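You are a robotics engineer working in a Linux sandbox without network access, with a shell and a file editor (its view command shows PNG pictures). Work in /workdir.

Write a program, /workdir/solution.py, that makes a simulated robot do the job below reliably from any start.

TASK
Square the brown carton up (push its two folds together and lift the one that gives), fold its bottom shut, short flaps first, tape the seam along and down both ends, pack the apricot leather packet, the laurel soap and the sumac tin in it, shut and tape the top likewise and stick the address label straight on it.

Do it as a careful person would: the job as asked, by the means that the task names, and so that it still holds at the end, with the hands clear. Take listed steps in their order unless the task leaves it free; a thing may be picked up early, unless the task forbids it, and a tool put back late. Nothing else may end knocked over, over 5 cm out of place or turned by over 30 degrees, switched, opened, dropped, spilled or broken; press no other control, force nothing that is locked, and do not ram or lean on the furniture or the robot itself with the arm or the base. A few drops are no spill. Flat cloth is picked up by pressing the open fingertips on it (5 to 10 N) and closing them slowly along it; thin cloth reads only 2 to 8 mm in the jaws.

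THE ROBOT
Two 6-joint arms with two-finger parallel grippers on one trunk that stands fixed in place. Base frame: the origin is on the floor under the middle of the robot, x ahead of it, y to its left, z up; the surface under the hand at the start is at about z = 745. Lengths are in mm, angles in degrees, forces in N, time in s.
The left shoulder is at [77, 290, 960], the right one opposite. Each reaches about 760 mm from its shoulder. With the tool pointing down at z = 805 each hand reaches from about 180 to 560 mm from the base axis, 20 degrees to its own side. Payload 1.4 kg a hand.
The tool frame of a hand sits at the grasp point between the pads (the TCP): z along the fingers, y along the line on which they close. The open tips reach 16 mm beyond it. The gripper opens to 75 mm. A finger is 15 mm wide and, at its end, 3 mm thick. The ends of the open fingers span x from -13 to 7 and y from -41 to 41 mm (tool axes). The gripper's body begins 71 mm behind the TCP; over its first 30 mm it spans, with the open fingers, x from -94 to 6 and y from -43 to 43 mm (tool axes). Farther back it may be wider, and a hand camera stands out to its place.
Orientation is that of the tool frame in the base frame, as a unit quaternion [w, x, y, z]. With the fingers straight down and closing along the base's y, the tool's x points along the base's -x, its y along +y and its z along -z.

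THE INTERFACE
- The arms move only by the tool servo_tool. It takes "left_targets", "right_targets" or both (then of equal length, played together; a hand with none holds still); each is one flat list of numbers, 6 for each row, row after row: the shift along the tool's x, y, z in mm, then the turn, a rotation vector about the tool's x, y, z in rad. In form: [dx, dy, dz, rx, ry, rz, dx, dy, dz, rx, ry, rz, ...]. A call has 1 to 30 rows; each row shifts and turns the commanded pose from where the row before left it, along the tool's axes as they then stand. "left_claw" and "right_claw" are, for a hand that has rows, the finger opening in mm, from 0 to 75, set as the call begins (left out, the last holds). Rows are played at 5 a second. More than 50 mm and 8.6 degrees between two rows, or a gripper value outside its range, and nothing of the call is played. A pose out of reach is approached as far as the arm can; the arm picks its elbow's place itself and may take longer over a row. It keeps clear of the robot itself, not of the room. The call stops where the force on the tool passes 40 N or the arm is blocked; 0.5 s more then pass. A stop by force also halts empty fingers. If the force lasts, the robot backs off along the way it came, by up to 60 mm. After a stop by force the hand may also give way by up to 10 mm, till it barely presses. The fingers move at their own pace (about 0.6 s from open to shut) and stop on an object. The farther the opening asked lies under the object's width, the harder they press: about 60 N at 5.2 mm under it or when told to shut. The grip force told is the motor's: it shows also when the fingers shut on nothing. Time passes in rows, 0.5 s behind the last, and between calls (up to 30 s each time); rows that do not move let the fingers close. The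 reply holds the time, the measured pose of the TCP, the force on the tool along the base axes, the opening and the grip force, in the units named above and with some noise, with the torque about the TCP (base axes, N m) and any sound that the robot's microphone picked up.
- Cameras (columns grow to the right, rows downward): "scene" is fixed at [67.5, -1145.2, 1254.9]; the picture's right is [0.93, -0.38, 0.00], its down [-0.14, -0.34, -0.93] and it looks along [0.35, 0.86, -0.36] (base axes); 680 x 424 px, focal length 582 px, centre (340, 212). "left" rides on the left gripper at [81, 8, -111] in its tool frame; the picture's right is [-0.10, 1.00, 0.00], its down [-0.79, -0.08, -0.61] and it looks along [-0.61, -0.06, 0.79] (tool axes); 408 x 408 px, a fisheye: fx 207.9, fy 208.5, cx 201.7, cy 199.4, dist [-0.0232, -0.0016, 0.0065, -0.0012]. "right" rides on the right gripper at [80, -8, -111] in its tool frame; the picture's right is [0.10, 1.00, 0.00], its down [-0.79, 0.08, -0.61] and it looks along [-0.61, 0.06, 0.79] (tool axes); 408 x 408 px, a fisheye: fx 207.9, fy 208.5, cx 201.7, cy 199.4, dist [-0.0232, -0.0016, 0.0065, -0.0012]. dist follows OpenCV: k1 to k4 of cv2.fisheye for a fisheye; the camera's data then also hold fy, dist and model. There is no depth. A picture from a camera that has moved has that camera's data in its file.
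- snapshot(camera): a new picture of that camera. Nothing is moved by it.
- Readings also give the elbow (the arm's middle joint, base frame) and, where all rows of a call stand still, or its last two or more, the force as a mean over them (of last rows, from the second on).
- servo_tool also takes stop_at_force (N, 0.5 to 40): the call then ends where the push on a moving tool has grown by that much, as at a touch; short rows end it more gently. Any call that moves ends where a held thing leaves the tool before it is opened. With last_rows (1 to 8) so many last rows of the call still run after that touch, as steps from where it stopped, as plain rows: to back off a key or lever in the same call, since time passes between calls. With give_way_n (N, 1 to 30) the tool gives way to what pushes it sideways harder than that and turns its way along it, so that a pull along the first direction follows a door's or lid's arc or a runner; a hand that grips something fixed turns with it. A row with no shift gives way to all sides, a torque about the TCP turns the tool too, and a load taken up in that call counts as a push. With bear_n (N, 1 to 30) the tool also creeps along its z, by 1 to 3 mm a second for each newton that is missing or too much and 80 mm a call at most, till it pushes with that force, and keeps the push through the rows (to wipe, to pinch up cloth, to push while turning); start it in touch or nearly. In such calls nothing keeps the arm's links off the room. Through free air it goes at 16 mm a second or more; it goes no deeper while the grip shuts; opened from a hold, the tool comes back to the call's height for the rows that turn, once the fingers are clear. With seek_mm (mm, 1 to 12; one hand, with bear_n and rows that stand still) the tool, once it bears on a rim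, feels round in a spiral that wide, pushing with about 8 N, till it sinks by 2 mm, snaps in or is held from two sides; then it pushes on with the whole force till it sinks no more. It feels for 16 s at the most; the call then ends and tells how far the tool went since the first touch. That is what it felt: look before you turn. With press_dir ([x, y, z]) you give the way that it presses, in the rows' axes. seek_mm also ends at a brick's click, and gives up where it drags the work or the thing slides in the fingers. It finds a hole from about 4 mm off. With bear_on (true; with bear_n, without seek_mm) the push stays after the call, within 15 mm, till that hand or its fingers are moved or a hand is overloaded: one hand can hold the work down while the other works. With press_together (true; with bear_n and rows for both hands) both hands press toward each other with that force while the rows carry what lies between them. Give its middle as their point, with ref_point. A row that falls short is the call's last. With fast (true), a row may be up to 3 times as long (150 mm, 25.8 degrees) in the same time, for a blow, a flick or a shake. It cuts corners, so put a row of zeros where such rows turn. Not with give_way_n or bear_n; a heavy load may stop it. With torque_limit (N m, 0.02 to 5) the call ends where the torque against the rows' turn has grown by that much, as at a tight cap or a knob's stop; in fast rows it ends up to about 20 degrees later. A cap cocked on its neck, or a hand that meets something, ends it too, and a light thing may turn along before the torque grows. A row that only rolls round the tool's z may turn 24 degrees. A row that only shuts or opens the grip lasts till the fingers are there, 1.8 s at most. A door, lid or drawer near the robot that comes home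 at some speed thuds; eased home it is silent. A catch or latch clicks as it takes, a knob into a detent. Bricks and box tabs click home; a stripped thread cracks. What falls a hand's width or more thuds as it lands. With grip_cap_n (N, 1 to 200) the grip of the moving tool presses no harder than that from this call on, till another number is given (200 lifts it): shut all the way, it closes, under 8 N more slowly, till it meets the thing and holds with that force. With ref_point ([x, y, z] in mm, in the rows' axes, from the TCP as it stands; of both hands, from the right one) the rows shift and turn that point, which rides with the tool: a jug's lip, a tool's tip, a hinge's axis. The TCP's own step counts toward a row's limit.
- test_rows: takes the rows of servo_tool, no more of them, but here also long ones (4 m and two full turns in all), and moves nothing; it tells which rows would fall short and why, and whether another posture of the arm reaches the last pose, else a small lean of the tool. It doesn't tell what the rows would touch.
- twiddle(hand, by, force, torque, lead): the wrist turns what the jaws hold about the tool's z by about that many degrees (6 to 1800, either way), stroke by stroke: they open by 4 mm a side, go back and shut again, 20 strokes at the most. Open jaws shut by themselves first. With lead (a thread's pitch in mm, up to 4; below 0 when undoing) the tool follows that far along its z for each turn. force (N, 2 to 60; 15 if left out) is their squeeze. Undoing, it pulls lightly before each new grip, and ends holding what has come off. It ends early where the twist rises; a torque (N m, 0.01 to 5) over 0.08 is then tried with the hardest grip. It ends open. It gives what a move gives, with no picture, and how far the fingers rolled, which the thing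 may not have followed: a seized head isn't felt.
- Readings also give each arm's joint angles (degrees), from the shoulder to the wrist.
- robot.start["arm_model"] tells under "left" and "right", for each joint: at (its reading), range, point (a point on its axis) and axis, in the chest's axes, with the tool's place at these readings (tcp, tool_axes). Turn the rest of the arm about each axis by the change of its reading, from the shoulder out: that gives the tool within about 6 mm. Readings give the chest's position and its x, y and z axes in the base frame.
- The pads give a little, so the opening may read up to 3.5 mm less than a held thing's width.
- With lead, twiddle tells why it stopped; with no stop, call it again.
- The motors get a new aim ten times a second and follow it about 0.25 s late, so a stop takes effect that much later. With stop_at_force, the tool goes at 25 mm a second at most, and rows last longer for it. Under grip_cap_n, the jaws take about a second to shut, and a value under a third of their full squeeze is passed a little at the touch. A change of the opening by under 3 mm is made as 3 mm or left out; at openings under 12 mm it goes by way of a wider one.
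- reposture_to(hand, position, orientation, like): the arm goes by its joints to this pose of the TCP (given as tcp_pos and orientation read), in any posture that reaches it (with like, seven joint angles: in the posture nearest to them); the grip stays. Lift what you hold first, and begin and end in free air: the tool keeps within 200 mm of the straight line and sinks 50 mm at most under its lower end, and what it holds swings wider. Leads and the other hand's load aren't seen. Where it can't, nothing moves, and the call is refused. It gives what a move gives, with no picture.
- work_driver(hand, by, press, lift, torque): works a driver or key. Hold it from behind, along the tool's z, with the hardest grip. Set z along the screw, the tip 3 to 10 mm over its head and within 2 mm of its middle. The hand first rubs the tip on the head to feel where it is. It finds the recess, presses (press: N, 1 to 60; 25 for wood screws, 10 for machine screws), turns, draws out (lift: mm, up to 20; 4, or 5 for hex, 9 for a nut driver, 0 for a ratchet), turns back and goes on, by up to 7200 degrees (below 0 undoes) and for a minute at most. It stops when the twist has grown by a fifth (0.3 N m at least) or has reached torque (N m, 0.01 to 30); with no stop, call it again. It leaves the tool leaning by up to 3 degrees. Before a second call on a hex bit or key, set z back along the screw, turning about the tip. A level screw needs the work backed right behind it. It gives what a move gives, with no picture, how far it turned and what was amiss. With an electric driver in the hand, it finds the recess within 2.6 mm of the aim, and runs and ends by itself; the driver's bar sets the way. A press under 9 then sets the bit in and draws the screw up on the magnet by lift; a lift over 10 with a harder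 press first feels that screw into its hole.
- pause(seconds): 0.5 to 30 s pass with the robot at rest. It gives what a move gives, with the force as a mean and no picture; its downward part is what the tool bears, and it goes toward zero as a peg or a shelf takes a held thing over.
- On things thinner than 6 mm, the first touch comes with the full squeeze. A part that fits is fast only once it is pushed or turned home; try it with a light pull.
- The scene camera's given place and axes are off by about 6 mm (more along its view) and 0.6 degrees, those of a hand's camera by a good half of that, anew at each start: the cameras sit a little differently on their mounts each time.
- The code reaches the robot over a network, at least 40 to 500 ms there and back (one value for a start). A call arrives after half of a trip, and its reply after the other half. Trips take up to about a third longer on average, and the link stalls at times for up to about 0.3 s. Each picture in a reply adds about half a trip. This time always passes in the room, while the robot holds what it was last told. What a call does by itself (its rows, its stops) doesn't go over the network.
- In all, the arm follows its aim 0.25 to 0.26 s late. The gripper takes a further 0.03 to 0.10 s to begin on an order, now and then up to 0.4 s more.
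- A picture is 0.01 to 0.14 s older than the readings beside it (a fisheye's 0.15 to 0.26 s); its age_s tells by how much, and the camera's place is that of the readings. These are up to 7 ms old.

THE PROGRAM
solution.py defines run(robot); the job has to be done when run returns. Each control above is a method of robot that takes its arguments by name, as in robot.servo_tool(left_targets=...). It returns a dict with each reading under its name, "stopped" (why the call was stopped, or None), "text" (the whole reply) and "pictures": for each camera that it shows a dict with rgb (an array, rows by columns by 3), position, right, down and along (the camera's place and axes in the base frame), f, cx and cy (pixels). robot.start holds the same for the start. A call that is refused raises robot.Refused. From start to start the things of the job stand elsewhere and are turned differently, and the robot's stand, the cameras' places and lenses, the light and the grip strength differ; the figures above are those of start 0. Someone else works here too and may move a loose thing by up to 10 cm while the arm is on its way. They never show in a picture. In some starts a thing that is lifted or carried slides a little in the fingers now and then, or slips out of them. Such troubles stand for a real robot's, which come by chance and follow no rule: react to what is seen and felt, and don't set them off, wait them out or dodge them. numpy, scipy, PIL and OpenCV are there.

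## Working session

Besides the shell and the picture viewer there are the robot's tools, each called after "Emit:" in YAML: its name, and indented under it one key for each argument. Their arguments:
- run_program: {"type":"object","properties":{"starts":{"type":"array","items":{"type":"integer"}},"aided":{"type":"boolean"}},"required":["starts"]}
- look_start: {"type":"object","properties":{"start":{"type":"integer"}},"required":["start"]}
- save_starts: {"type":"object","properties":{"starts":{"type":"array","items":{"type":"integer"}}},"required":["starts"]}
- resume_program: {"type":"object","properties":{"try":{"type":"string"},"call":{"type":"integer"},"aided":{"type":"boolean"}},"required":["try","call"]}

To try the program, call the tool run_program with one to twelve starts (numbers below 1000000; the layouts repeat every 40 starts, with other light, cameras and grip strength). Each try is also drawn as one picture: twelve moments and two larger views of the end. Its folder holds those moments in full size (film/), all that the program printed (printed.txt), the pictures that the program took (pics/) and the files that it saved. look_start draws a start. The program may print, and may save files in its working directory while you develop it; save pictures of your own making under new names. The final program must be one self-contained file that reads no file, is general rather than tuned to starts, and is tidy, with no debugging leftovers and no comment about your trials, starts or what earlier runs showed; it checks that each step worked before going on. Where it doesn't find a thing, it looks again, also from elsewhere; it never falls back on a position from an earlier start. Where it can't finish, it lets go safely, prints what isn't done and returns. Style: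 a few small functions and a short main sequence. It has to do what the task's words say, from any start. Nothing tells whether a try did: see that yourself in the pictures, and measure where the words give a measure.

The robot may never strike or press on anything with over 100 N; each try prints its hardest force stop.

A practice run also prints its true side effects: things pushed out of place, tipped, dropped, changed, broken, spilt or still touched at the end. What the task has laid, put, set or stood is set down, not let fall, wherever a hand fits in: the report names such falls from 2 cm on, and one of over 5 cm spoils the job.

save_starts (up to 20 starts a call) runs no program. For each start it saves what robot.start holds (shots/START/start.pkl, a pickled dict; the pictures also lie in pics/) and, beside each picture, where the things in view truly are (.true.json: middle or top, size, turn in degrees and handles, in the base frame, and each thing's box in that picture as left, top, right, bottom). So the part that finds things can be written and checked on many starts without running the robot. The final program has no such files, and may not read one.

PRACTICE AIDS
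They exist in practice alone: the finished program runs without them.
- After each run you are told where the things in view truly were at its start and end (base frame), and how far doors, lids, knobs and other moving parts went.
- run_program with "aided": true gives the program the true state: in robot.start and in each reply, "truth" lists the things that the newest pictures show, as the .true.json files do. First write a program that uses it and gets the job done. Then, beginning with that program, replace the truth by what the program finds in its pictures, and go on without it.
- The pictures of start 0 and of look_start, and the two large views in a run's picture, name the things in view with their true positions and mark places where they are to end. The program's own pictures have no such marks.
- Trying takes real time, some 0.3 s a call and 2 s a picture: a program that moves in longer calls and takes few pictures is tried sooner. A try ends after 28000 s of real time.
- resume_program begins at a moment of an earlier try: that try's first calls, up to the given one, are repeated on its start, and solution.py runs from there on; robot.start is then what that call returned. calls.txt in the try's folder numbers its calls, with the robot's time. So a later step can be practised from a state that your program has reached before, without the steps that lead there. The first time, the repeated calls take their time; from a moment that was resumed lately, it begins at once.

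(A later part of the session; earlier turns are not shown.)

```bash
cd /workdir; cat src/c_vision.py src/d_survey.py src/e_carton.py src/f_square.py
```

```text
# ---------------------------------------------------------------- finding things

def shades(view):
    """Redness, yellowness and brightness of each pixel, against the table's."""
    logs = np.log(cv2.GaussianBlur(view.rgb, (0, 0), 0.6).astype(np.float32) + 8)
    return (logs @ [[1, 0, 1 / 3], [-1, 1, 1 / 3], [0, -1, 1 / 3]] - view.arm.tint).astype(np.float32)


def plan_view(views, z, xs, ys):
    """The shades of the level z as seen from above: at each place the median of the five steepest views."""
    grid = np.dstack([*np.meshgrid(xs, ys, indexing="ij"), np.full((len(xs), len(ys)), z)])
    layers, slants = [], []
    for view in views:
        uv, ray = view.pixels(grid).astype(np.float32), view.T[:3, 3] - grid
        seen = cv2.remap(view.clear(), uv, None, cv2.INTER_NEAREST) > 0
        layers.append(np.where(seen[..., None], cv2.remap(shades(view), uv, None, cv2.INTER_LINEAR), np.inf))
        slants.append(np.where(seen, np.hypot(ray[..., 0], ray[..., 1]) / ray[..., 2], np.inf))
    layers = np.sort(np.take_along_axis(np.array(layers), np.argsort(slants, axis=0)[:5, ..., None], 0), axis=0)
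    middle = np.isfinite(layers).sum(0, keepdims=True) // 2
    return np.nan_to_num(np.take_along_axis(layers, middle, 0)[0], posinf=-1)


def colours(plan):
    """How well each place of a plan view fits each colour, from 0 to 1."""
    red, yellow, light = np.moveaxis(plan, -1, 0)

    def every(*excess):
        return np.clip(0.5 + 5 * np.min(excess, axis=0), 0, 1)

    return {"red": every(red - 0.35, 0.1 - yellow), "green": every(-0.18 - red, yellow + 0.1),
            "orange": every(red - 0.05, yellow - 0.2), "white": every(light - 0.4, -0.15 - yellow),
            "black": every(-0.1 - red, -0.2 - yellow, 0.05 - light, light + 0.99),
            "wood": every(red + 0.12, yellow + 0.18),
            "card": every(light / 2 - 1.5 * red + 0.04, 0.55 - light, red + 0.2, 0.2 - np.abs(yellow))}


def spot(views, z, patches, yaws, near=(480, 0), reach=(330, 680)):
    """Where a pattern of patches (colour, weight, x, y, length, width) fits the level z best, and how well."""
    xs, ys = (np.arange(c - r, c + r, 4.0) for c, r in zip(near, reach))
    maps = colours(plan_view(views, z, xs, ys))
    size = int(max(np.hypot(abs(x) + a / 2, abs(y) + (b or a) / 2) for _, _, x, y, a, b in patches) / 4) + 1
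    cells = 4.0 * (np.indices((2 * size + 1,) * 2).transpose(1, 2, 0) - size)
    best = (-1, None)
    for yaw in yaws:
        score = 0
        for colour, weight, x, y, a, b in patches:
            off = np.abs(cells @ rz(yaw)[:2, :2] - [x, y])
            inside = (off <= [a / 2, b / 2]).all(-1) if b else np.linalg.norm(off, axis=-1) <= a / 2
            score += weight * cv2.filter2D(maps[colour], -1, inside / inside.sum(), borderType=cv2.BORDER_CONSTANT)
        i, j = np.unravel_index(score.argmax(), score.shape)
        if score[i, j] > best[0]:
            best = score[i, j], pose([xs[i], ys[j], TABLE], rz(yaw))
    return best


def outline(parts):
    """Points along the edges of blocks and of discs (which have two sizes only), and the edges' directions."""
    points, ways = [], []
    for T, half in parts:
        if len(half) == 2:
            turns = np.linspace(0, 2 * np.pi, int(half[0] * 0.6) + 8, endpoint=False)
            way = np.column_stack([-np.sin(turns), np.cos(turns), 0 * turns])
            local = np.column_stack([half[0] * np.cos(turns), half[0] * np.sin(turns), half[1] + 0 * turns])
        else:
            rows = [(np.roll([s, b, c], k) * half, np.eye(3)[k]) for k in range(3)
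                    for s in np.linspace(-1, 1, int(half[k] / 7) + 2)[1:-1]
                    for b in ((-1, 1) if half[k - 2] > 2 else (1,)) for c in ((-1, 1) if half[k - 1] > 2 else (1,))]
            local, way = map(np.array, zip(*rows))
        points.append(at(T, local))
        ways.append(way @ T[:3, :3].T)
    return np.vstack(points), np.vstack(ways)


def visible(view, points, parts):
    """Which points the view shows, with the parts in the way."""
    uv = np.clip(view.pixels(points).round().astype(int), 0, np.array(view.rgb.shape[1::-1]) - 1)
    seen = cv2.erode(view.clear(), np.ones((7, 7), np.uint8), borderValue=0)[uv[:, 1], uv[:, 0]] > 0
    for T, half in parts:
        half = np.maximum(np.r_[[0.75 * half[0]] * 2, half[1]] if len(half) == 2 else half - 0.7, 0.01)
        eye, ends = at(inv(T), view.T[:3, 3]), at(inv(T), points)
        hits = np.sort((np.array([-half, half])[:, None] - eye) / (ends - eye + 1e-9), axis=0)
        seen &= ~((hits[0].max(1) < hits[1].min(1)) & (hits[0].max(1) < 0.995))
    return seen


def edge_profiles(view, parts, points, ways, spread):
    """For each seen point: the edge strength across its edge, and how the model's numbers move it along that."""
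    seen = visible(view, points[0], parts)
    uv = view.pixels(points[:, seen])
    along = view.pixels(points[0, seen] + ways[seen]) - uv[0]
    along /= np.linalg.norm(along, axis=1, keepdims=True) + 1e-9
    across = along[:, ::-1] * [1, -1]
    moves = ((uv[1:] - uv[0]) * across).sum(-1).T * 10
    step = np.maximum(np.linalg.norm(moves * spread, axis=1) / 7, 0.4)[:, None]
    if not seen.any():
        return np.zeros((0, 41)), moves
    line = uv[0, :, None] + (step * np.arange(-21, 22))[..., None] * across[:, None]
    logs = np.log(view.rgb.astype(np.float32) + 25)
    cut = sum(cv2.remap(logs, (line + k * along[:, None]).astype(np.float32), None, cv2.INTER_LINEAR)
              for k in (-2, -1, 0, 1, 2)) / 5
    change = cut[:, 2:] - cut[:, :-2]
    strength = np.linalg.norm(change - 0.5 * change.mean(-1, keepdims=True), axis=-1)
    return strength / (strength.max(1, keepdims=True) + 0.025), moves / step


def fit(views, model, spread):
    """The numbers, from zero within about their spread, that lay the model on the pictures' edges, and how well."""
    rng, spread = np.random.default_rng(0), np.array(spread, float)
    x = np.zeros(len(spread))
    for scale in (1, 0.5, 0.22, 0.1, 0.04):
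        parts = model(x)
        points = np.array([outline(model(x + d))[0] for d in np.vstack([0 * x, 0.1 * np.eye(len(x))])])
        ways = outline(parts)[1]
        profiles, moves = map(np.vstack, zip(*[edge_profiles(v, parts, points, ways, scale * spread) for v in views]))
        if len(profiles) < 8:
            return x, 0.0
        pick = rng.permutation(len(profiles))[:900]
        profiles, moves, rows = profiles[pick], moves[pick], np.arange(len(pick))
        mean, cover = 0 * x, np.diag((1.3 * scale * spread) ** 2)
        for _ in range(10):
            tries = rng.multivariate_normal(mean, cover, 500)
            where = np.clip(20 + tries @ moves.T, 0, 39.99)
            cell, part = where.astype(int), where % 1
            score = (profiles[rows, cell] * (1 - part) + profiles[rows, cell + 1] * part).mean(1)
            best = np.argsort(0.004 * (((x + tries) / spread) ** 2).sum(1) - score)[:40]
            mean, cover = tries[best].mean(0), 0.8 * np.cov(tries[best].T) + 0.2 * cover
        x = x + mean
    return x, score[best].mean()


def moved(T, x):
    """T shifted by x[0], x[1] and x[3] along the base's axes and turned by x[2] about the vertical."""
    return pose(T[:3, 3] + [x[0], x[1], x[3]], rz(x[2]) @ T[:3, :3])


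def locate(views, T, parts, spread=(8, 8, 5, 3)):
    """Refines the pose of a rigid thing that stands level."""
    x, quality = fit(views, lambda x: [(moved(T, x) @ P, half) for P, half in parts], spread)
    return moved(T, x), quality


def lying(x, y, top, *size):
    """A block or a disc (diameter, height) with its top at this height."""
    return block(pose([x, y, top - size[-1] / 2]), *size)


# Each thing has its origin on the table: the level and pattern to spot it by, the turns to try, and its parts.
THINGS = {
    "carton": (8, [("card", 2.6, 75, 0, 370, 262), ("card", -1.6, 75, 0, 430, 322)], range(-135, -44, 4),
               [lying(75, 0, 11, 370, 262, 0), *[lying(40, v, 11, 0, 70, 0) for v in (-95, 95)]]),
    "soap": (37, [("green", 1.5, 0, 0, 58, 46), ("green", -0.5, 0, 0, 80, 70)], range(0, 180, 10),
             [lying(0, 0, 37, 58, 46, 32)]),
    "tin": (31, [("red", 1.5, 0, 0, 54, 0), ("red", -1.2, 0, 0, 90, 0), ("white", 0.7, 0, 0, 20, 0),
                 ("white", -0.7, 0, 0, 90, 0)], [0], [lying(0, 0, 31, 54, 26)]),
    "packet": (25, [("orange", 1.8, 0, 0, 110, 50), ("orange", -1.5, 0, 0, 140, 80), ("white", 0.6, 0, 0, 44, 22),
                    ("white", -0.6, 0, 0, 140, 80)], range(0, 180, 6), [lying(0, 0, 25, 110, 50, 20)]),
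    "label": (80, [("white", 1, 0, 0, 62, 100), ("white", -0.6, 0, 0, 110, 150), ("black", 0.7, 0, 37, 120, 110)],
              range(0, 360, 6), [lying(0, 0, 80, 62, 100, 0), lying(0, 37, 79.5, 120, 110, 75)]),
    "gun": (50, [("red", 0.7, 0, 0, 70, 0), ("orange", 0.6, 0, 0, 104, 0), ("red", 0.5, -122, -27.5, 125, 24)],
            range(0, 360, 5), [lying(0, 0, 59, 72, 2), lying(0, 0, 59, 104, 50), lying(103, -59, 60, 23, 50),
                               lying(-123, -27.5, 49, 125, 22, 34)]),
    "stand": (15, [("white", 1, 25, 0, 50, 340), ("white", -1, -25, 0, 50, 340)], range(-36, 37, 6), []),
}


def find(views, name, **where):
    """Where a thing is, and how sure the colours and the edges are of it."""
    z, patches, yaws, parts = THINGS[name]
    score, T = spot(views, TABLE + z, patches, yaws, **where)
    T, quality = locate(views, T, parts)
    return T, score, quality


def learn_tint(arm, views):
    plan = plan_view([v for v in views if v.arm is arm], TABLE, np.arange(260, 620, 10), np.arange(-300, 400, 10))
    arm.tint = arm.tint + np.median(plan.reshape(-1, 3), axis=0)


# ---------------------------------------------------------------- looking

ITEMS = ("packet", "soap", "tin")
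SURVEY = [[0, 9, 99, 72, 90, 0], [2, 33, 68, 78, 90, 80], [10, 23, 91, 58, 125, 32], [5, 0, 112, 26, 135, 80],
          [20, -3, 117, 14, 105, 11], [-8, 12, 104, 44, 90, -20], [38, 22, 88, 58, 97, 38], [36, 14, 96, 52, 80, -55],
          [25, 8, 98, 42, 50, -80], [10, 22, 84, 73, 90, -95], [14, 3, 119, 46, 52, -12], [30, 30, 72, 66, 112, -20]]


def note(bot, name, T):
    """Remembers where a thing lies and keeps the arms off it."""
    bot.known[name] = T
    parts = [block(P, *(2 * half[[0, 0, 1]] if len(half) == 2 else 2 * half)) for P, half in THINGS[name][3]]
    if name == "gun":
        parts.append(block(pose([65, -25, 34], rz(-40)), 100, 40, 52))
    bot.room[name] = [(T @ P, half) for P, half in parts]


def peek(bot, side, target, distance=270, rolls=(0, 40, -40, 80, -80)):
    """Takes a picture of a place from as steeply above as the hand can get."""
    def ways():
        for far, tilt, roll in itertools.product((1, 1.25, 1.5), (0, 15, 30, 45), rolls):
            R = hand(bot.arm[side].bearing(target), tilt, roll)
            yield [pose(target - R @ (far * distance * unit([-0.26, 0, 0.96]) + [81, 0, -111]), R)]

    bot.go(side, bot.choose(side, ways(), enough=30, least=15)[0], hold=2)
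    return bot.look(side)


def look_round(bot, target, sides=SIDES, distance=330):
    """Takes two pictures of a place with each hand."""
    views = []
    for side in sides:
        if other(side) in sides and bot.apart(side, bot.arm[side].q)[0] < 120:
            bot.go(other(side), REST)
        views += [peek(bot, side, target, distance, rolls) for rolls in ((70, 50), (-70, -50))]
    return views


def survey(bot):
    """Looks over the table from many postures, calibrates the arms on these views and finds the things."""
    views = []
    for k in range(len(SURVEY)):
        bot.swing(left=SURVEY[k - 4], right=SURVEY[k], hold=2)
        views += [bot.look(side) for side in SIDES]
    if calibrate(list(bot.arm.values()), views) < 300:
        raise Trouble("the cameras' pictures do not agree")
    for arm in bot.arm.values():
        learn_tint(arm, views)
    found = {name: find(views, name)[0] for name in ("carton", "gun", "label", *ITEMS)}
    level = np.median([T[2, 3] for T in found.values()])
    for arm in bot.arm.values():
        arm.lift(TABLE - level)
    for view in views:
        view.place()
    for name, T in found.items():
        note(bot, name, pose([*T[:2, 3], TABLE], T[:3, :3]))
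    survey_room(bot, views)


def survey_room(bot, views):
    """Notes the trays, the stand with the instructions and the wall beside the table."""
    bot.room["trays"] = [block(bot.known["gun"] @ pose([-21, 37, 6]), 340, 250, 12),
                         block(bot.known["label"] @ pose([0, -42, 6]), 180, 300, 12)]
    stand = spot(views, TABLE + 15, *THINGS["stand"][1:3], near=(690, 0), reach=(170, 450))[1]
    bot.room["stand"] = [block(stand @ pose([0, 0, 0], ry(12)) @ pose([70, 0, 150]), 160, 440, 330)]
    ys = np.arange(300, 900, 4.0)
    wood = colours(plan_view(views, TABLE, np.arange(280, 700, 8.0), ys))["wood"].mean(0)
    bot.room["wall"] = [block(pose([400, ys[np.cumsum(wood - 0.3).argmax()] + 145, 1000]), 1600, 200, 1200)]


# ---------------------------------------------------------------- the carton's shape

# The carton's frame lies in its middle: x along the long walls, z toward the end that is worked on.
WALLS = ("far", "near", "left", "right")
BOARD = 3.6
FINGERS = np.array([(x, k * y, z) for z in np.linspace(16, -58, 16) for k in (-1, 1)
                    for thick in [np.interp(z, [-58, -30, -10, 16], [22, 15, 5, 3])]
                    for x, y in ((5, 0), (z - 22, 0), (5, thick), (z - 22, min(thick, 6)), (max(z - 22, -25), thick))])


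def wall(B, name, corner=90.0):
    """A frame in the middle of a wall's inner face, with y outward; corner is the angle between the walls."""
    half = B @ pose(R=rz(180 * (name in ("near", "right"))))
    if name in ("left", "right"):
        return half @ pose(rz(corner) @ [75, 0, 0])
    return half @ pose([110, 0, 0], rz(corner - 180))


def flap(B, name, angle, corner=90.0, end=1):
    """A frame on a flap's outer face at its hinge, with y outward and z along the flap; 90 degrees is shut."""
    hinge = 55.5 if name in ("left", "right") else 52
    return wall(B, name, corner) @ pose(R=ry(90 - 90 * end)) @ pose([0, 0, hinge], rx(angle)) @ pose([0, BOARD, 0])


def panels(B, upper, lower, corner=90.0):
    """The four walls and the eight flaps, at these angles, as blocks."""
    sizes = (150, 150, 220, 220)
    parts = [block(wall(B, name, corner) @ pose([0, BOARD / 2, 0]), size + 4, BOARD, 111 if size > 200 else 104)
             for name, size in zip(WALLS, sizes)]
    return parts + [block(flap(B, name, angle, corner, end) @ pose([0, -BOARD / 2, 37.5]), size - 6, BOARD, 75)
                    for end, angles in ((1, upper), (-1, lower)) for name, size, angle in zip(WALLS, sizes, angles)]


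def tube(C, corner):
    """The frame of a carton that lies on its front wall, whose frame is C."""
    return C @ pose([0, 0, BOARD], rx(90)) @ pose(rz(corner) @ [75, 0, 0])


def touching(F, R, radius, along=0.0, finger=0, opening=0.0):
    """The pose in which one finger (or both, when shut) rests on the flap F with its tip this far from the hinge."""
    points = (FINGERS[finger * FINGERS[:, 1] >= 0] - [-1, 0, 16]) @ (F[:3, :3].T @ R).T
    return tip(at(F, [along, -points[points[:, 2] + radius < 77, 1].min(), radius]), R, y=finger * opening / 2)


# ---------------------------------------------------------------- squaring the carton up

def facing(C, bearing, tilt, roll=0):
    """A hand's orientation, with its bearing counted from the way the lying carton's top points."""
    return C[:3, :3] @ hand(90 + bearing, tilt, roll)


def see_flat(bot):
    C = bot.known["carton"]
    views = [peek(bot, side, at(C, [u, -20, 0]), 300) for side, u in zip(SIDES, (-30, 190))]
    C, score, quality = find(views, "carton", near=C[:2, 3], reach=(330, 400))
    if score < 0.8 or quality < 0.35:
        raise Trouble("the flat carton is not to be seen")
    note(bot, "carton", pose([*C[:2, 3], TABLE], C[:3, :3]))
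    return bot.known["carton"]


def roomy_place(bot, C):
    """The place near C where the flat carton lies within easy reach and has room beside its folds."""
    rim = outline([lying(75, 0, 10, 370, 262, 0)])[0]
    folds = [[-124, 0, 10], [-140, 0, 80], [275, 0, 10], [290, 0, 70]]
    best = (-np.inf, C)
    for x, dy, yaw in itertools.product(range(440, 521, 10), range(-90, 91, 10), range(-105, -74, 5)):
        T = pose([x, C[1, 3] + dy, TABLE], rz(yaw))
        room = bot.spaces(at(T, np.vstack([folds, rim])), ("table", "carton"))
        score = min(room[4:].min(), 12) * 3 + np.minimum(room[:4], [22, 50, 22, 50]).sum()
        score -= 0.2 * abs(x - 480) + 0.5 * abs(yaw + 90) + 0.03 * abs(T[1, 3] - 40)
        score -= max(325 - at(T, [125, -143, 0])[0], 0)
        best = max(best, (score, T), key=lambda pair: pair[0])
    return best[1]


def slide_flat(bot, C, to):
    """Presses on the flat carton with both hands and slides it."""
    def hands(T, z):
        return {side: tip(at(T, [u, -20, z]), hand(bot.arm[side].bearing(at(C, [u, 0, 0])) / 2, 20))
                for side, u in zip(SIDES, (-30, 190))}

    bot.meet(**hands(C, 50), claws=(50, 50))
    bot.move(**hands(C, 11), speed=60)
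    bot.move(**hands(C, 11), left_push=-4 * UP, right_push=-4 * UP, hold=1)
    ways = {side: hands(to, 0)[side][:3, 3] - T[:3, 3] for side, T in hands(C, 0).items()}
    drag = {side + "_push": 3.2 * way / max(np.linalg.norm(way), 15) - 4 * UP for side, way in ways.items()}
    bot.move(**hands(blend(C, to, 0.15), 11), **drag, speed=30)
    bot.move(**hands(to, 11), speed=40, hold=2)
    bot.move(**hands(to, 11), left_push=0 * UP, right_push=0 * UP, hold=1)
    bot.move(**hands(to, 60))
    note(bot, "carton", to)


def lay_out(bot):
    """Slides the flat carton to where both hands can work on it."""
    to = roomy_place(bot, bot.known["carton"])
    for _ in range(3):
        C = see_flat(bot)
        off, turned = gap(C, to)
        if off < 12 and turned < 4:
            return
        slide_flat(bot, C, to)
    see_flat(bot)


def pinch_back_flap(bot, C):
    """Hooks a finger under the upper long flap where it overhangs, pinches it and bends it up."""
    def hook(v, z, opening=28, tilt=48):
        R = facing(C, 15, tilt, -90)
        return tip(at(C, [125, v, z]), R, y=-np.sign(R[2, 1]) * (opening / 2 + 1.5))

    def press(z):
        return tip(at(C, [70, 5, z]), facing(C, -25, 25))

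    right = bot.arm["right"]
    bot.meet(press(50), hook(-143, 45), (50, 28))
    bot.move(left=press(22), right=hook(-143, 12))
    bot.move(left=press(9), right=hook(-143, -2), speed=30)
    bot.move(left=press(9), right=hook(-143, -2), left_push=-20 * UP, right_push=-2 * UP, hold=2)
    z = right.true()[2, 3] - hook(-143, 0)[2, 3]
    bot.move(right=hook(-142, z + 2), right_push=0 * UP, speed=20)
    bot.move(right=hook(-126, z + 2), speed=20)
    bot.move(right=hook(-123, z + 7), right_push=6 * C[:3, 1], speed=10)
    bot.move(right=hook(-123, z + 12, 4), right_claw=0, right_push=4 * C[:3, 1] + 2 * UP, speed=15, hold=3)
    print("z", z, "width", right.width)
    for angle in (15, 30, 45, 60):
        along, normal = rx(-angle) @ [0, -1, 0], C[:3, :3] @ rx(-angle) @ UP
        bot.move(right=hook(-55.5 + 68 * along[1], z + 6 + 68 * along[2], 4, min(48, 90 - angle)),
                 right_push=5 * normal, speed=15)
    return z


def crack_open(bot):
    """Lifts the upper wall by its flap, so that the folds are no longer dead flat."""
    def grip(depth, corner=0):
        p = [125, -55.5, z + 9] + rx(-44) @ [0, -depth, 0] + ry(-corner) @ [150, 0, 0] - [150, 0, 0]
        return tip(at(C, p), facing(C, 5, 46, -90))

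    def fold(height):
        return tip(at(C, [-104, -40, height]), C[:3, :3] @ rz(90) @ rx(-25) @ hand(0, 10))

    C = bot.known["carton"]
    z = pinch_back_flap(bot, C)
    bot.move(right=grip(68), right_push=0 * UP, speed=20)
    bot.grip("right", 14)
    bot.move(right=grip(40), speed=30)
    print("deep", bot.grip("right", 0))
    bot.move(left=back(bot.arm["left"].goal, 30), left_push=0 * UP, left_claw=0)
    bot.move(left=[fold(40), fold(15)])
    bot.move(left=fold(5), left_push=-6 * UP, speed=30)
    for corner in (15, 30, 48):
        bot.move(right=grip(40, corner), right_push=2 * C[:3, :3] @ ry(-corner) @ UP, speed=30)
    snap(bot, "lifted")
    bot.move(right=grip(40, 18), right_push=0 * UP, speed=40)
    bot.grip("right", 30)
    bot.move(right=back(bot.arm["right"].goal, 50), left=fold(60), left_push=0 * UP, speed=60)
    see_tube(bot, C, 7)


def see_tube(bot, C, corner, spread=8):
    """Measures where the carton lies on its front wall, how far it is open and how far its flap is bent."""
    def model(x):
        return panels(tube(moved(C, x), corner + x[4]), (0, 0, -29 + x[5], 0), (0, 0, 0, 0), corner + x[4])

    bot.room["carton"] = model(np.zeros(6))
    views = [peek(bot, side, at(tube(C, corner), [u, 0, 90]), 300) for side, u in zip(SIDES, (-60, 60))]
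    x, quality = fit(views, model, (spread, spread, spread / 2, 2, spread / 2, 8))
    bot.known.update(carton=moved(C, x * [1, 1, 1, 0, 0, 0]), corner=corner + x[4], bent=-29 + x[5])
    bot.room["carton"] = model(x)
    return quality


def push_folds(bot):
    """Pushes the two folds together and lifts the right one over, far enough for the walls to stay square."""
    def left(u, z, lean):
        return tip(at(C, [u, 0, z]), C[:3, :3] @ ry(-lean) @ hand(90, 10))

    def right(corner, lean, slide=0.0):
        R = C[:3, :3] @ ry(-lean) @ hand(90, 15)
        edge = [110 + slide + BOARD * np.sin(np.radians(corner)), 5, BOARD + 2] + ry(-corner) @ [150, 0, 0]
        return pose(at(C, edge) - R @ [-1, 4.5, -2], R)

    C, start = bot.known["carton"], bot.known["corner"]
    bot.meet(left(-126, 40, 5), shifted(right(start, 10, 14), 45 * UP), (0, 0))
    bot.move(left=left(-124, 0, 5), right=right(start, 10, 12), speed=40)
    bot.move(left=left(-114, 1, 5), right=right(start, 10), speed=20)
    for corner, force, lean, over in ((start + 2, 7, 5, 10), (20, 9, 5, 12), (40, 7, 5, 18), (65, 5.3, 15, 28),
                                      (92, 4.7, 35, 38)):
        push = force * C[:3, :3] @ unit(ry(-corner) @ [150, 0, 0] + [220, 0, 0])
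        slide = 130 * (1 - np.cos(np.radians(corner))) * (corner > 30)
        bot.move(left=left(slide - 114, 1 if corner < 30 else 4, lean), right=right(corner, over, slide),
                 left_push=push * [1, 1, 0], right_push=-push, speed=40)
        snap(bot, corner)
    bot.move(left=left(slide - 114, 4, 35), right=right(96, 40, slide), left_push=0 * UP,
             right_push=-3.5 * C[:3, 0] - 8 * UP, speed=10)
    bot.move(left=[left(slide - 150, 50, 35), left(slide - 270, 190, 25)])
    for corner, side, down in ((110, 1.8, 8), (130, 1, 7), (148, 0, 6)):
        bot.move(right=right(corner, 40, slide), right_push=-side * C[:3, 0] - down * UP, speed=40, hold=2)
    snap(bot, "over")
    bot.move(right=[right(corner, 40, slide) for corner in (130, 110, 90)], right_push=0 * UP, speed=60)
    bot.move(right=shifted(right(90, 30, slide + 30), 30 * UP))
    see_tube(bot, C @ pose([slide - 30, 0, 0]), 89, 16)
```

```bash
cd /workdir; cat src/g_fold.py src/h_tape.py
```

```text
# ---------------------------------------------------------------- standing the carton up and folding its flaps

def pinch(F, skew, depth, along=0.0, camera=-1):
    """The pose of a hand that holds the flap F from above; its camera is on this side, its tips lean the other way."""
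    z = ry(camera * skew) @ -UP
    return F @ tip([along, -BOARD / 2, depth], axes(z, [camera, 0, 0]))


def note_box(bot, B, upper, lower=None, corner=None):
    known = bot.known
    known.update(box=B, upper=np.array(upper, float), lower=known["lower"] if lower is None else lower,
                 corner=known["corner"] if corner is None else corner)
    bot.room["carton"] = panels(B, known["upper"], known["lower"], known["corner"])


def see_box(bot, sides=SIDES, spread=8, bend=6):
    """Measures where the carton stands, how square it is and how its upper flaps stand."""
    def model(x):
        return panels(moved(B, x), upper + x[5:], lower, corner + x[4])

    B, upper, lower, corner = (bot.known[key] for key in ("box", "upper", "lower", "corner"))
    views = look_round(bot, at(B, [0, 0, 50]), sides)
    x, quality = fit(views, model, (spread, spread, spread / 2, 2, 4, *[bend] * 4))
    note_box(bot, moved(B, x), upper + x[5:], corner=corner + x[4])
    return quality


def stand_up(bot):
    """Takes the carton by its bent flap and stands it on its top flaps, bottom up."""
    def holding(B, sag=0):
        return pinch(flap(B, "left", bent - sag, corner), 38, 38)

    corner, bent = bot.known["corner"], bot.known["bent"]
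    start, end = tube(bot.known["carton"], corner), pose([385, -78, TABLE + 130.5], rz(14))
    bot.meet(back(holding(start), 70), REST, (50, None))
    bot.move(left=holding(start), speed=60)
    print("grip", bot.grip("left", 0, 6, grip_cap_n=30))
    bot.arm["left"].carry(0.8, at(inv(holding(start)), start[:3, 3]))
    way, turns = [], [heading(B[:3, 0]) for B in (start, end)]
    for s in np.linspace(0, 1, 9):
        B = pose(blend(start, end, s)[:3, 3] + np.sin(np.pi * s) * np.array([-40, 60, 0]),
                 rz(turns[0] + s ** 1.5 * (turns[1] - turns[0])) @ rx(90 - 90 * s))
        B[2, 3] = TABLE + 30 + np.abs(B[2, :3]) @ [114, 79, 131]
        way.append(holding(B, 4 * s))
    bot.move(left=way, speed=100, spin=25, hold=3)
    bot.move(left=shifted(holding(end, 2), 3 * UP), speed=30)
    bot.arm["left"].carry()
    bot.move(left=shifted(holding(end), 2 * UP), hold=2)
    bot.grip("left", 40, grip_cap_n=200)
    bot.move(left=back(holding(end), 60))
    note_box(bot, end, (0, 0, bent, 0), (0, 0, 0, 0))
    see_box(bot)


def hold_flap(bot, name, skew, camera, along=0):
    """Pinches an upper flap with the left hand, to keep the carton in its place."""
    B, upper, corner = (bot.known[key] for key in ("box", "upper", "corner"))
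    grip = pinch(flap(B, name, upper[WALLS.index(name)], corner), skew, 41, along, camera)
    bot.meet(back(grip, 60), REST, (34, None))
    bot.move(left=grip, speed=60)
    if bot.grip("left", 0, 5) < 1.5:
        raise Trouble(f"the {name} flap is not between the fingers")


def let_go(bot, side, width=34, away=60):
    bot.move(**{side: bot.arm[side].goal, side + "_push": 0 * UP})
    bot.grip(side, width)
    bot.move(**{side: back(bot.arm[side].goal, away)})
    bot.arm[side].carry()


def error(arm):
    """How far the point where the hand pushes lies from where it is meant to be."""
    return at(arm.true(), arm.contact) - at(arm.goal, arm.contact)


def bend(bot, side, name, turns, play=0):
    """Pushes a flap inward while the other hand holds the carton, keeps it there till it has set, and lets it back.

    The turns are the hand's bearing, tilt and roll at the start, half way and at the end. A short flap is pushed with
    shut fingers and folded far enough to spring back to level; a long one is pushed with one finger's pad.
    """
    def touch(angle):
        R = B[:3, :3] @ hand(*(np.interp(angle, [0, to / 2, to], values) for values in zip(*turns)))
        slack = play * np.clip((100 - angle) / 20, -1, 1) * np.clip(angle / 15, 0, 1) * B[:3, 0]
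        return shifted(touching(flap(B, name, angle, corner), R, 56, 9 * short, finger, opening), give + slack)

    def press(angle, aside=0):
        """Tells by how many degrees the flap lags."""
        F, force = flap(B, name, angle, corner), np.interp(angle - upper[k], [0, 22, 90, 155], [0, 4.6, 4.6, 3.6])
        down = np.interp(angle, [-10, 15, 50], [0, 1.5 if short else 3, 0])
        push = F[:3, :3] @ [aside, -force * (1 if short else 1.5) - more, -down]
        if holder.width < 10:
            holder.contact = at(inv(holder.goal), at(touch(angle), pusher.contact))
        if not bot.move(**{side: touch(angle), side + "_push": push, other(side): holder.goal,
                           other(side) + "_push": -push * [0.8, 0.8, 0]}, speed=45):
            raise Trouble(f"the {name} flap does not fold")
        moved_by = error(holder) * [1, 1, 0] - give
        give[:] += 0.7 * moved_by
        lag = (error(pusher) - moved_by) @ F[:3, 1]
        print(f"{angle:.0f}:{lag:.0f}", end=" ")
        return lag

    B, corner, upper = (bot.known[key] for key in ("box", "corner", "upper"))
    pusher, holder, k, more, give = bot.arm[side], bot.arm[other(side)], WALLS.index(name), 0, np.zeros(3)
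    short, to, opening, finger = (True, 158, 0, 0) if k < 2 else (False, 90, 28, 1 if side == "left" else -1)
    pusher.carry(contact=(-1, finger * opening / 2, 14))
    if pusher.width < 10 and gap(pusher.goal, touch(upper[k]))[0] < 40:
        bot.grip(side, opening)
    else:
        bot.go(side, back(touch(upper[k] - 10), 35), opening)
    bot.move(**{side: touch(upper[k] - 10)}, speed=60)
    for angle in [*np.linspace(upper[k] + 10, to, int((to - upper[k]) / 14)), to]:
        lag = press(angle)
        for aside in (2.5, -2.5, 4, -4):
            if 93 < angle < 125 and lag > 9:
                lag = press(angle, aside)
        more = np.clip(more + 0.08 * lag, -1.5, 2)
    bot.robot.pause(seconds=25)
    upper[k] = 0.6 * to
    note_box(bot, B, upper)
    way = [touch(angle) for angle in np.linspace(to, 0.6 * to - 12, 5)]
    bot.move(**{side: way[1], other(side): holder.goal}, left_push=0 * UP, right_push=0 * UP, speed=60)
    bot.move(**{side: way[2:] + [shifted(way[-1], 25 * UP)]}, speed=80)
    pusher.carry()
    snap(bot, "free")


def fold_short(bot):
    hold_flap(bot, "near", 44, 1, 18)
    bend(bot, "right", "far", [(4, 50, 0), (13, 19, 0), (0, 18, 0)])
    let_go(bot, "left")
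    upright = bot.known["upper"][2] > -15
    hold_flap(bot, "left", 20 + 8 * upright, -1, 88 * upright)
    bend(bot, "right", "near", [(45, 14, -45) if upright else (0, 10, 0)] * 3, play=4)


def fold_long(bot):
    bend(bot, "right", "right", [(45, 32, -42)] * 3)
    B = bot.known["box"]
    stop = tip(at(B, [0, -85, 43]), B[:3, :3] @ hand(90, 37))
    bot.arm["right"].carry(contact=(-8, 0, 8))
    bot.go("right", shifted(stop, -25 * B[:3, 1]), 70)
    bot.move(right=stop, speed=50)
    bend(bot, "left", "left", [(-45, 30, 42)] * 3)
    bot.move(right=shifted(stop, -25 * B[:3, 1]))
    bot.arm["right"].carry()
    print(see_box(bot), bot.known["upper"], bot.known["corner"])


# ---------------------------------------------------------------- taping

ROLLER = np.array([103, -59, 34.0])
GUN_BALLS = [(0, 0, 34, 56), (103, -59, 22, 13), (103, -59, 46, 13), (70, -35, 12, 22), (70, -35, 45, 20),
             *[(x, -27.5, 32, 20) for x in (-90, -120, -150, -172)]]
HOLD = 22
GUN_GRIP = tip([-72, -27.5, 12], ry(-45) @ DOWN)


def see(bot, side, name, distance=260):
    """Looks for a thing where it was last seen."""
    T = bot.known[name]
    views = [peek(bot, side, T[:3, 3], distance, rolls) for rolls in ((40, 20, 0), (-40, -20, 0))]
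    T, score, quality = find(views, name, near=T[:2, 3], reach=(260, 260))
    print(name, T[:3, 3], heading(T[:3, 0]), score, quality)
    note(bot, name, pose([*T[:2, 3], TABLE], T[:3, :3]))
    return T


def hold_gun(bot, held):
    """Notes how the gun lies in the right hand."""
    bot.known["held"] = held
    bot.arm["right"].carry(4.0, at(held, [-10, -10, 30]), at(held, ROLLER), [(*at(held, b[:3]), b[3]) for b in GUN_BALLS])


def rolling(bot, x, z, angle):
    """The right hand's pose with the gun's roller at this place over the seam and its nose down by the angle."""
    return bot.known["box"] @ pose([x, 0, z], ry(angle) @ rx(90)) @ pose(-ROLLER) @ inv(bot.known["held"])


def handle_rim(view):
    """The outline of the gun's red handle, whose end fills the middle of the right camera's picture."""
    red = cv2.morphologyEx(np.uint8(shades(view)[..., 0] > 0.4), cv2.MORPH_OPEN, np.ones((5, 5)))
    rims = [rim for rim in cv2.findContours(red, cv2.RETR_EXTERNAL, cv2.CHAIN_APPROX_NONE)[0] if len(rim) > 250]
    if not rims or view.opening < 15:
        raise Trouble("the tape gun is not in the hand")
    return max(rims, key=cv2.contourArea)


def check_gun(bot):
    """Measures how far the gun has turned and slid in the fingers since it was gripped; returns the picture too."""
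    def slid(x):
        return pose(R=ry(x[0] - 1)) @ held @ pose([x[1] - 1, 0, 0])

    def misfit(x):
        return [cv2.pointPolygonTest(rim, uv, True) for uv in view.pixels(at(view.hand @ slid(x), points)).tolist()]

    view, (held, points), x = bot.look("right"), bot.known["gripped"], np.ones(2)
    rim = handle_rim(view)
    view.covered = [cv2.convexHull(rim)]
    for scale in (20, 2):
        x = least_squares(misfit, x, loss="cauchy", f_scale=scale, diff_step=0.05).x
    print("slid", x - 1)
    hold_gun(bot, slid(x))
    return abs(x[0] - 1), view


def lift_gun(bot):
    G = see(bot, "right", "gun")
    bot.go("right", shifted(G @ GUN_GRIP, 60 * UP), 50)
    bot.settle("right", shifted(G @ GUN_GRIP, 35 * UP))
    bot.move(right=G @ GUN_GRIP, speed=50, hold=2)
    bot.grip("right", 0, 7)
    view = bot.look("right")
    eye, held = inv(G) @ view.T, inv(view.hand) @ G
    rays = view.bearings(handle_rim(view)[::6, 0]) @ eye[:3, :3].T
    bot.known["gripped"] = held, rays * (-182 - eye[0, 3]) / rays[:, :1] + eye[:3, 3]
    hold_gun(bot, held)
    del bot.room["gun"]
    bot.move(right=shifted(G @ GUN_GRIP, 90 * UP), speed=60)
    bot.go("right", shifted(rolling(bot, 60, 50, 50), -170 * bot.known["box"][:3, 1]), hold=2)


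def take_gun(bot):
    """Takes the gun by its handle and stands it up; takes it anew if it turns in the fingers."""
    lift_gun(bot)
    for _ in range(3):
        if check_gun(bot)[0] < 2:
            return
        put_gun(bot)
        lift_gun(bot)


def put_gun(bot):
    """Lays the gun back where it lay."""
    G, arm = bot.known["gun"], bot.arm["right"]
    bot.go("right", shifted(G @ inv(bot.known["held"]), 70 * UP), hold=2)
    check_gun(bot)
    down = G @ inv(bot.known["held"])
    bot.move(right=shifted(down, 15 * UP), speed=50, hold=2)
    snap(bot, "over")
    bot.move(right=shifted(down, 2 * UP), speed=20, hold=1)
    arm.carry()
    bot.move(right=down, hold=3)
    snap(bot, "down")
    bot.grip("right", 50)
    bot.move(right=shifted(down, 70 * UP), speed=80)
    note(bot, "gun", G)


def hold_down(bot, x, bearing, tilt, steps):
    """Presses on the top with the left hand's open fingertips, one on each long flap."""
    def on(z):
        return tip(at(B, [x, 0, z]), B[:3, :3] @ hand(bearing, tilt), x=4)

    B = bot.known["box"]
    bot.go("left", on(steps[0][0] + 25), 75)
    bot.arm["left"].carry(contact=(4, 0, 16))
    for z, force in steps:
        bot.move(left=on(z), left_push=-force * UP, speed=30, hold=1)
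    note_box(bot, B, [90] * 4)


def lift_off(bot):
    left = bot.arm["left"]
    bot.move(left=left.goal, left_push=0 * UP, hold=1)
    bot.move(left=[shifted(left.goal, bot.known["box"][:3, :3] @ by) for by in ([-10, 10, 14], [-20, 140, 35])], speed=80)
    left.carry()


def roll(bot, x, z, angle, along=0, up=0, tries=1):
    """Leads the roller to a place over the seam with this push, and tells where it got to."""
    B, left, right, off = bot.known["box"], bot.arm["left"], bot.arm["right"], np.zeros(3)
    brace = dict(left=left.goal, left_push=B[:3, :3] @ [-0.4 * along, 0, -HOLD]) if left.push.any() else {}
    for _ in range(tries):
        aim = shifted(rolling(bot, x, z, angle), B[:3, :3] @ [-off[0], bot.known["aside"], -off[2]])
        if not bot.move(right=aim, right_push=B[:3, :3] @ [along, 0, up], speed=30, spin=15, hold=2, **brace):
            raise Trouble("the tape gun is stuck")
        got = at(inv(B) @ right.true(), right.contact)
        bot.known["aside"] = np.clip(bot.known["aside"] - 0.7 * got[1], -25, 25)
        off = (got - [x, 0, z]) * [along == 0, 0, up == 0] * 0.8
        print(bot.robot.n, np.array([x, z, angle]), got, right.felt() @ B[:3, :3])
    return got


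def lay_tape(bot, where, way):
    """Presses the roller along the way, and listens for the tape coming off its roll."""
    bot.heard = ""
    for x, z, angle, along, up in way:
        got = roll(bot, x, z, angle, along, up, 2 if up == 0 else 1)
        if np.abs(got - [x, 0, z]).max() > 22:
            raise Trouble(f"the roller has lost {where}")
    if "rip" not in bot.heard:
        print(f"no tape is laid on {where}")


def see_seam(bot):
    """Measures the carton from the hand that holds the gun, so that the arm's errors drop out."""
    def model(x):
        return panels(moved(B, x), [90] * 4, bot.known["lower"], bot.known["corner"])

    B = bot.known["box"]
    x, quality = fit([check_gun(bot)[1]], model, (7, 7, 1.5, 5))
    if quality < 0.3:
        raise Trouble("the seam is not to be seen")
    note_box(bot, moved(B, x), [90] * 4)


def tape_far_end(bot):
    hold_down(bot, -78, -25, 31, ((100, 0), (86, 5), (74, 9), (63, 13), (60, HOLD)))
    bot.go("right", rolling(bot, 160, 10, 66), hold=3)
    see_seam(bot)
    roll(bot, 138, 4, 73, tries=2)
    end = roll(bot, 126, 4, 76, -2, tries=2)[0]
    lay_tape(bot, "the far end", [(end - 3, z, angle, -5.5, 0) for z, angle in ((4, 76), (26, 72), (46, 68))])
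    snap(bot, "far")
    roll(bot, end, 52, 65, -1)
    roll(bot, end + 2, 76, 64)
    return end - 11.5


def tape_seam(bot, edge):
    for x in np.arange(edge - 12, edge - 40, -9):
        roll(bot, x, 80, 65, tries=2)
        top = roll(bot, x, 71, 65, up=-2)[2]
        if top > 62:
            break
    lay_tape(bot, "the top", [(x, top, 65, -1, -7), (x - 28, top, 66, -1.5, -9)])
    lift_off(bot)
    check_gun(bot)
    lay_tape(bot, "the top", [(x, top, angle, -0.5, -7.5) for x, angle in ((40, 50), (-30, 42), (-101, 42))])
    return top - 11.5


def tape_near_end(bot, top):
    hold_down(bot, 35, -70, 45, ((63, 0), (60, HOLD)))
    roll(bot, -108, top + 12, 41, up=-2)
    for x in (-130, -140, -150):
        roll(bot, x, top + 10, 40)
        if roll(bot, x, top - 9, 39)[2] < top + 3:
            break
    end = roll(bot, -127, top - 9, 39, 1.5, tries=2)[0]
    lay_tape(bot, "the near end", [(end + 2, top - down, angle, 5.5, 0) for down, angle in ((9, 39), (28, 39), (46, 40))])
    return end


def cut_tape(bot, end, top):
    """Tips the blade onto the tape; if that does not part it, it parts as the gun is drawn away."""
    bot.heard = ""
    for out, angle in ((-2, 48), (0, 55), (4, 62), (8, 68)):
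        if "snap" not in bot.heard:
            roll(bot, end - out, top - 44, angle, 4)
    snap(bot, "cut")
    roll(bot, end - 18, top - 40, 55)
    roll(bot, end - 18, top + 50, 50)
    roll(bot, end - 8, top + 95, 44)
    lift_off(bot)


def tape(bot):
    """Rolls one strip up the far wall, along the seam and down the near wall, and cuts it."""
    bot.known["aside"] = 0
    top = tape_seam(bot, tape_far_end(bot))
    cut_tape(bot, tape_near_end(bot, top), top)
```

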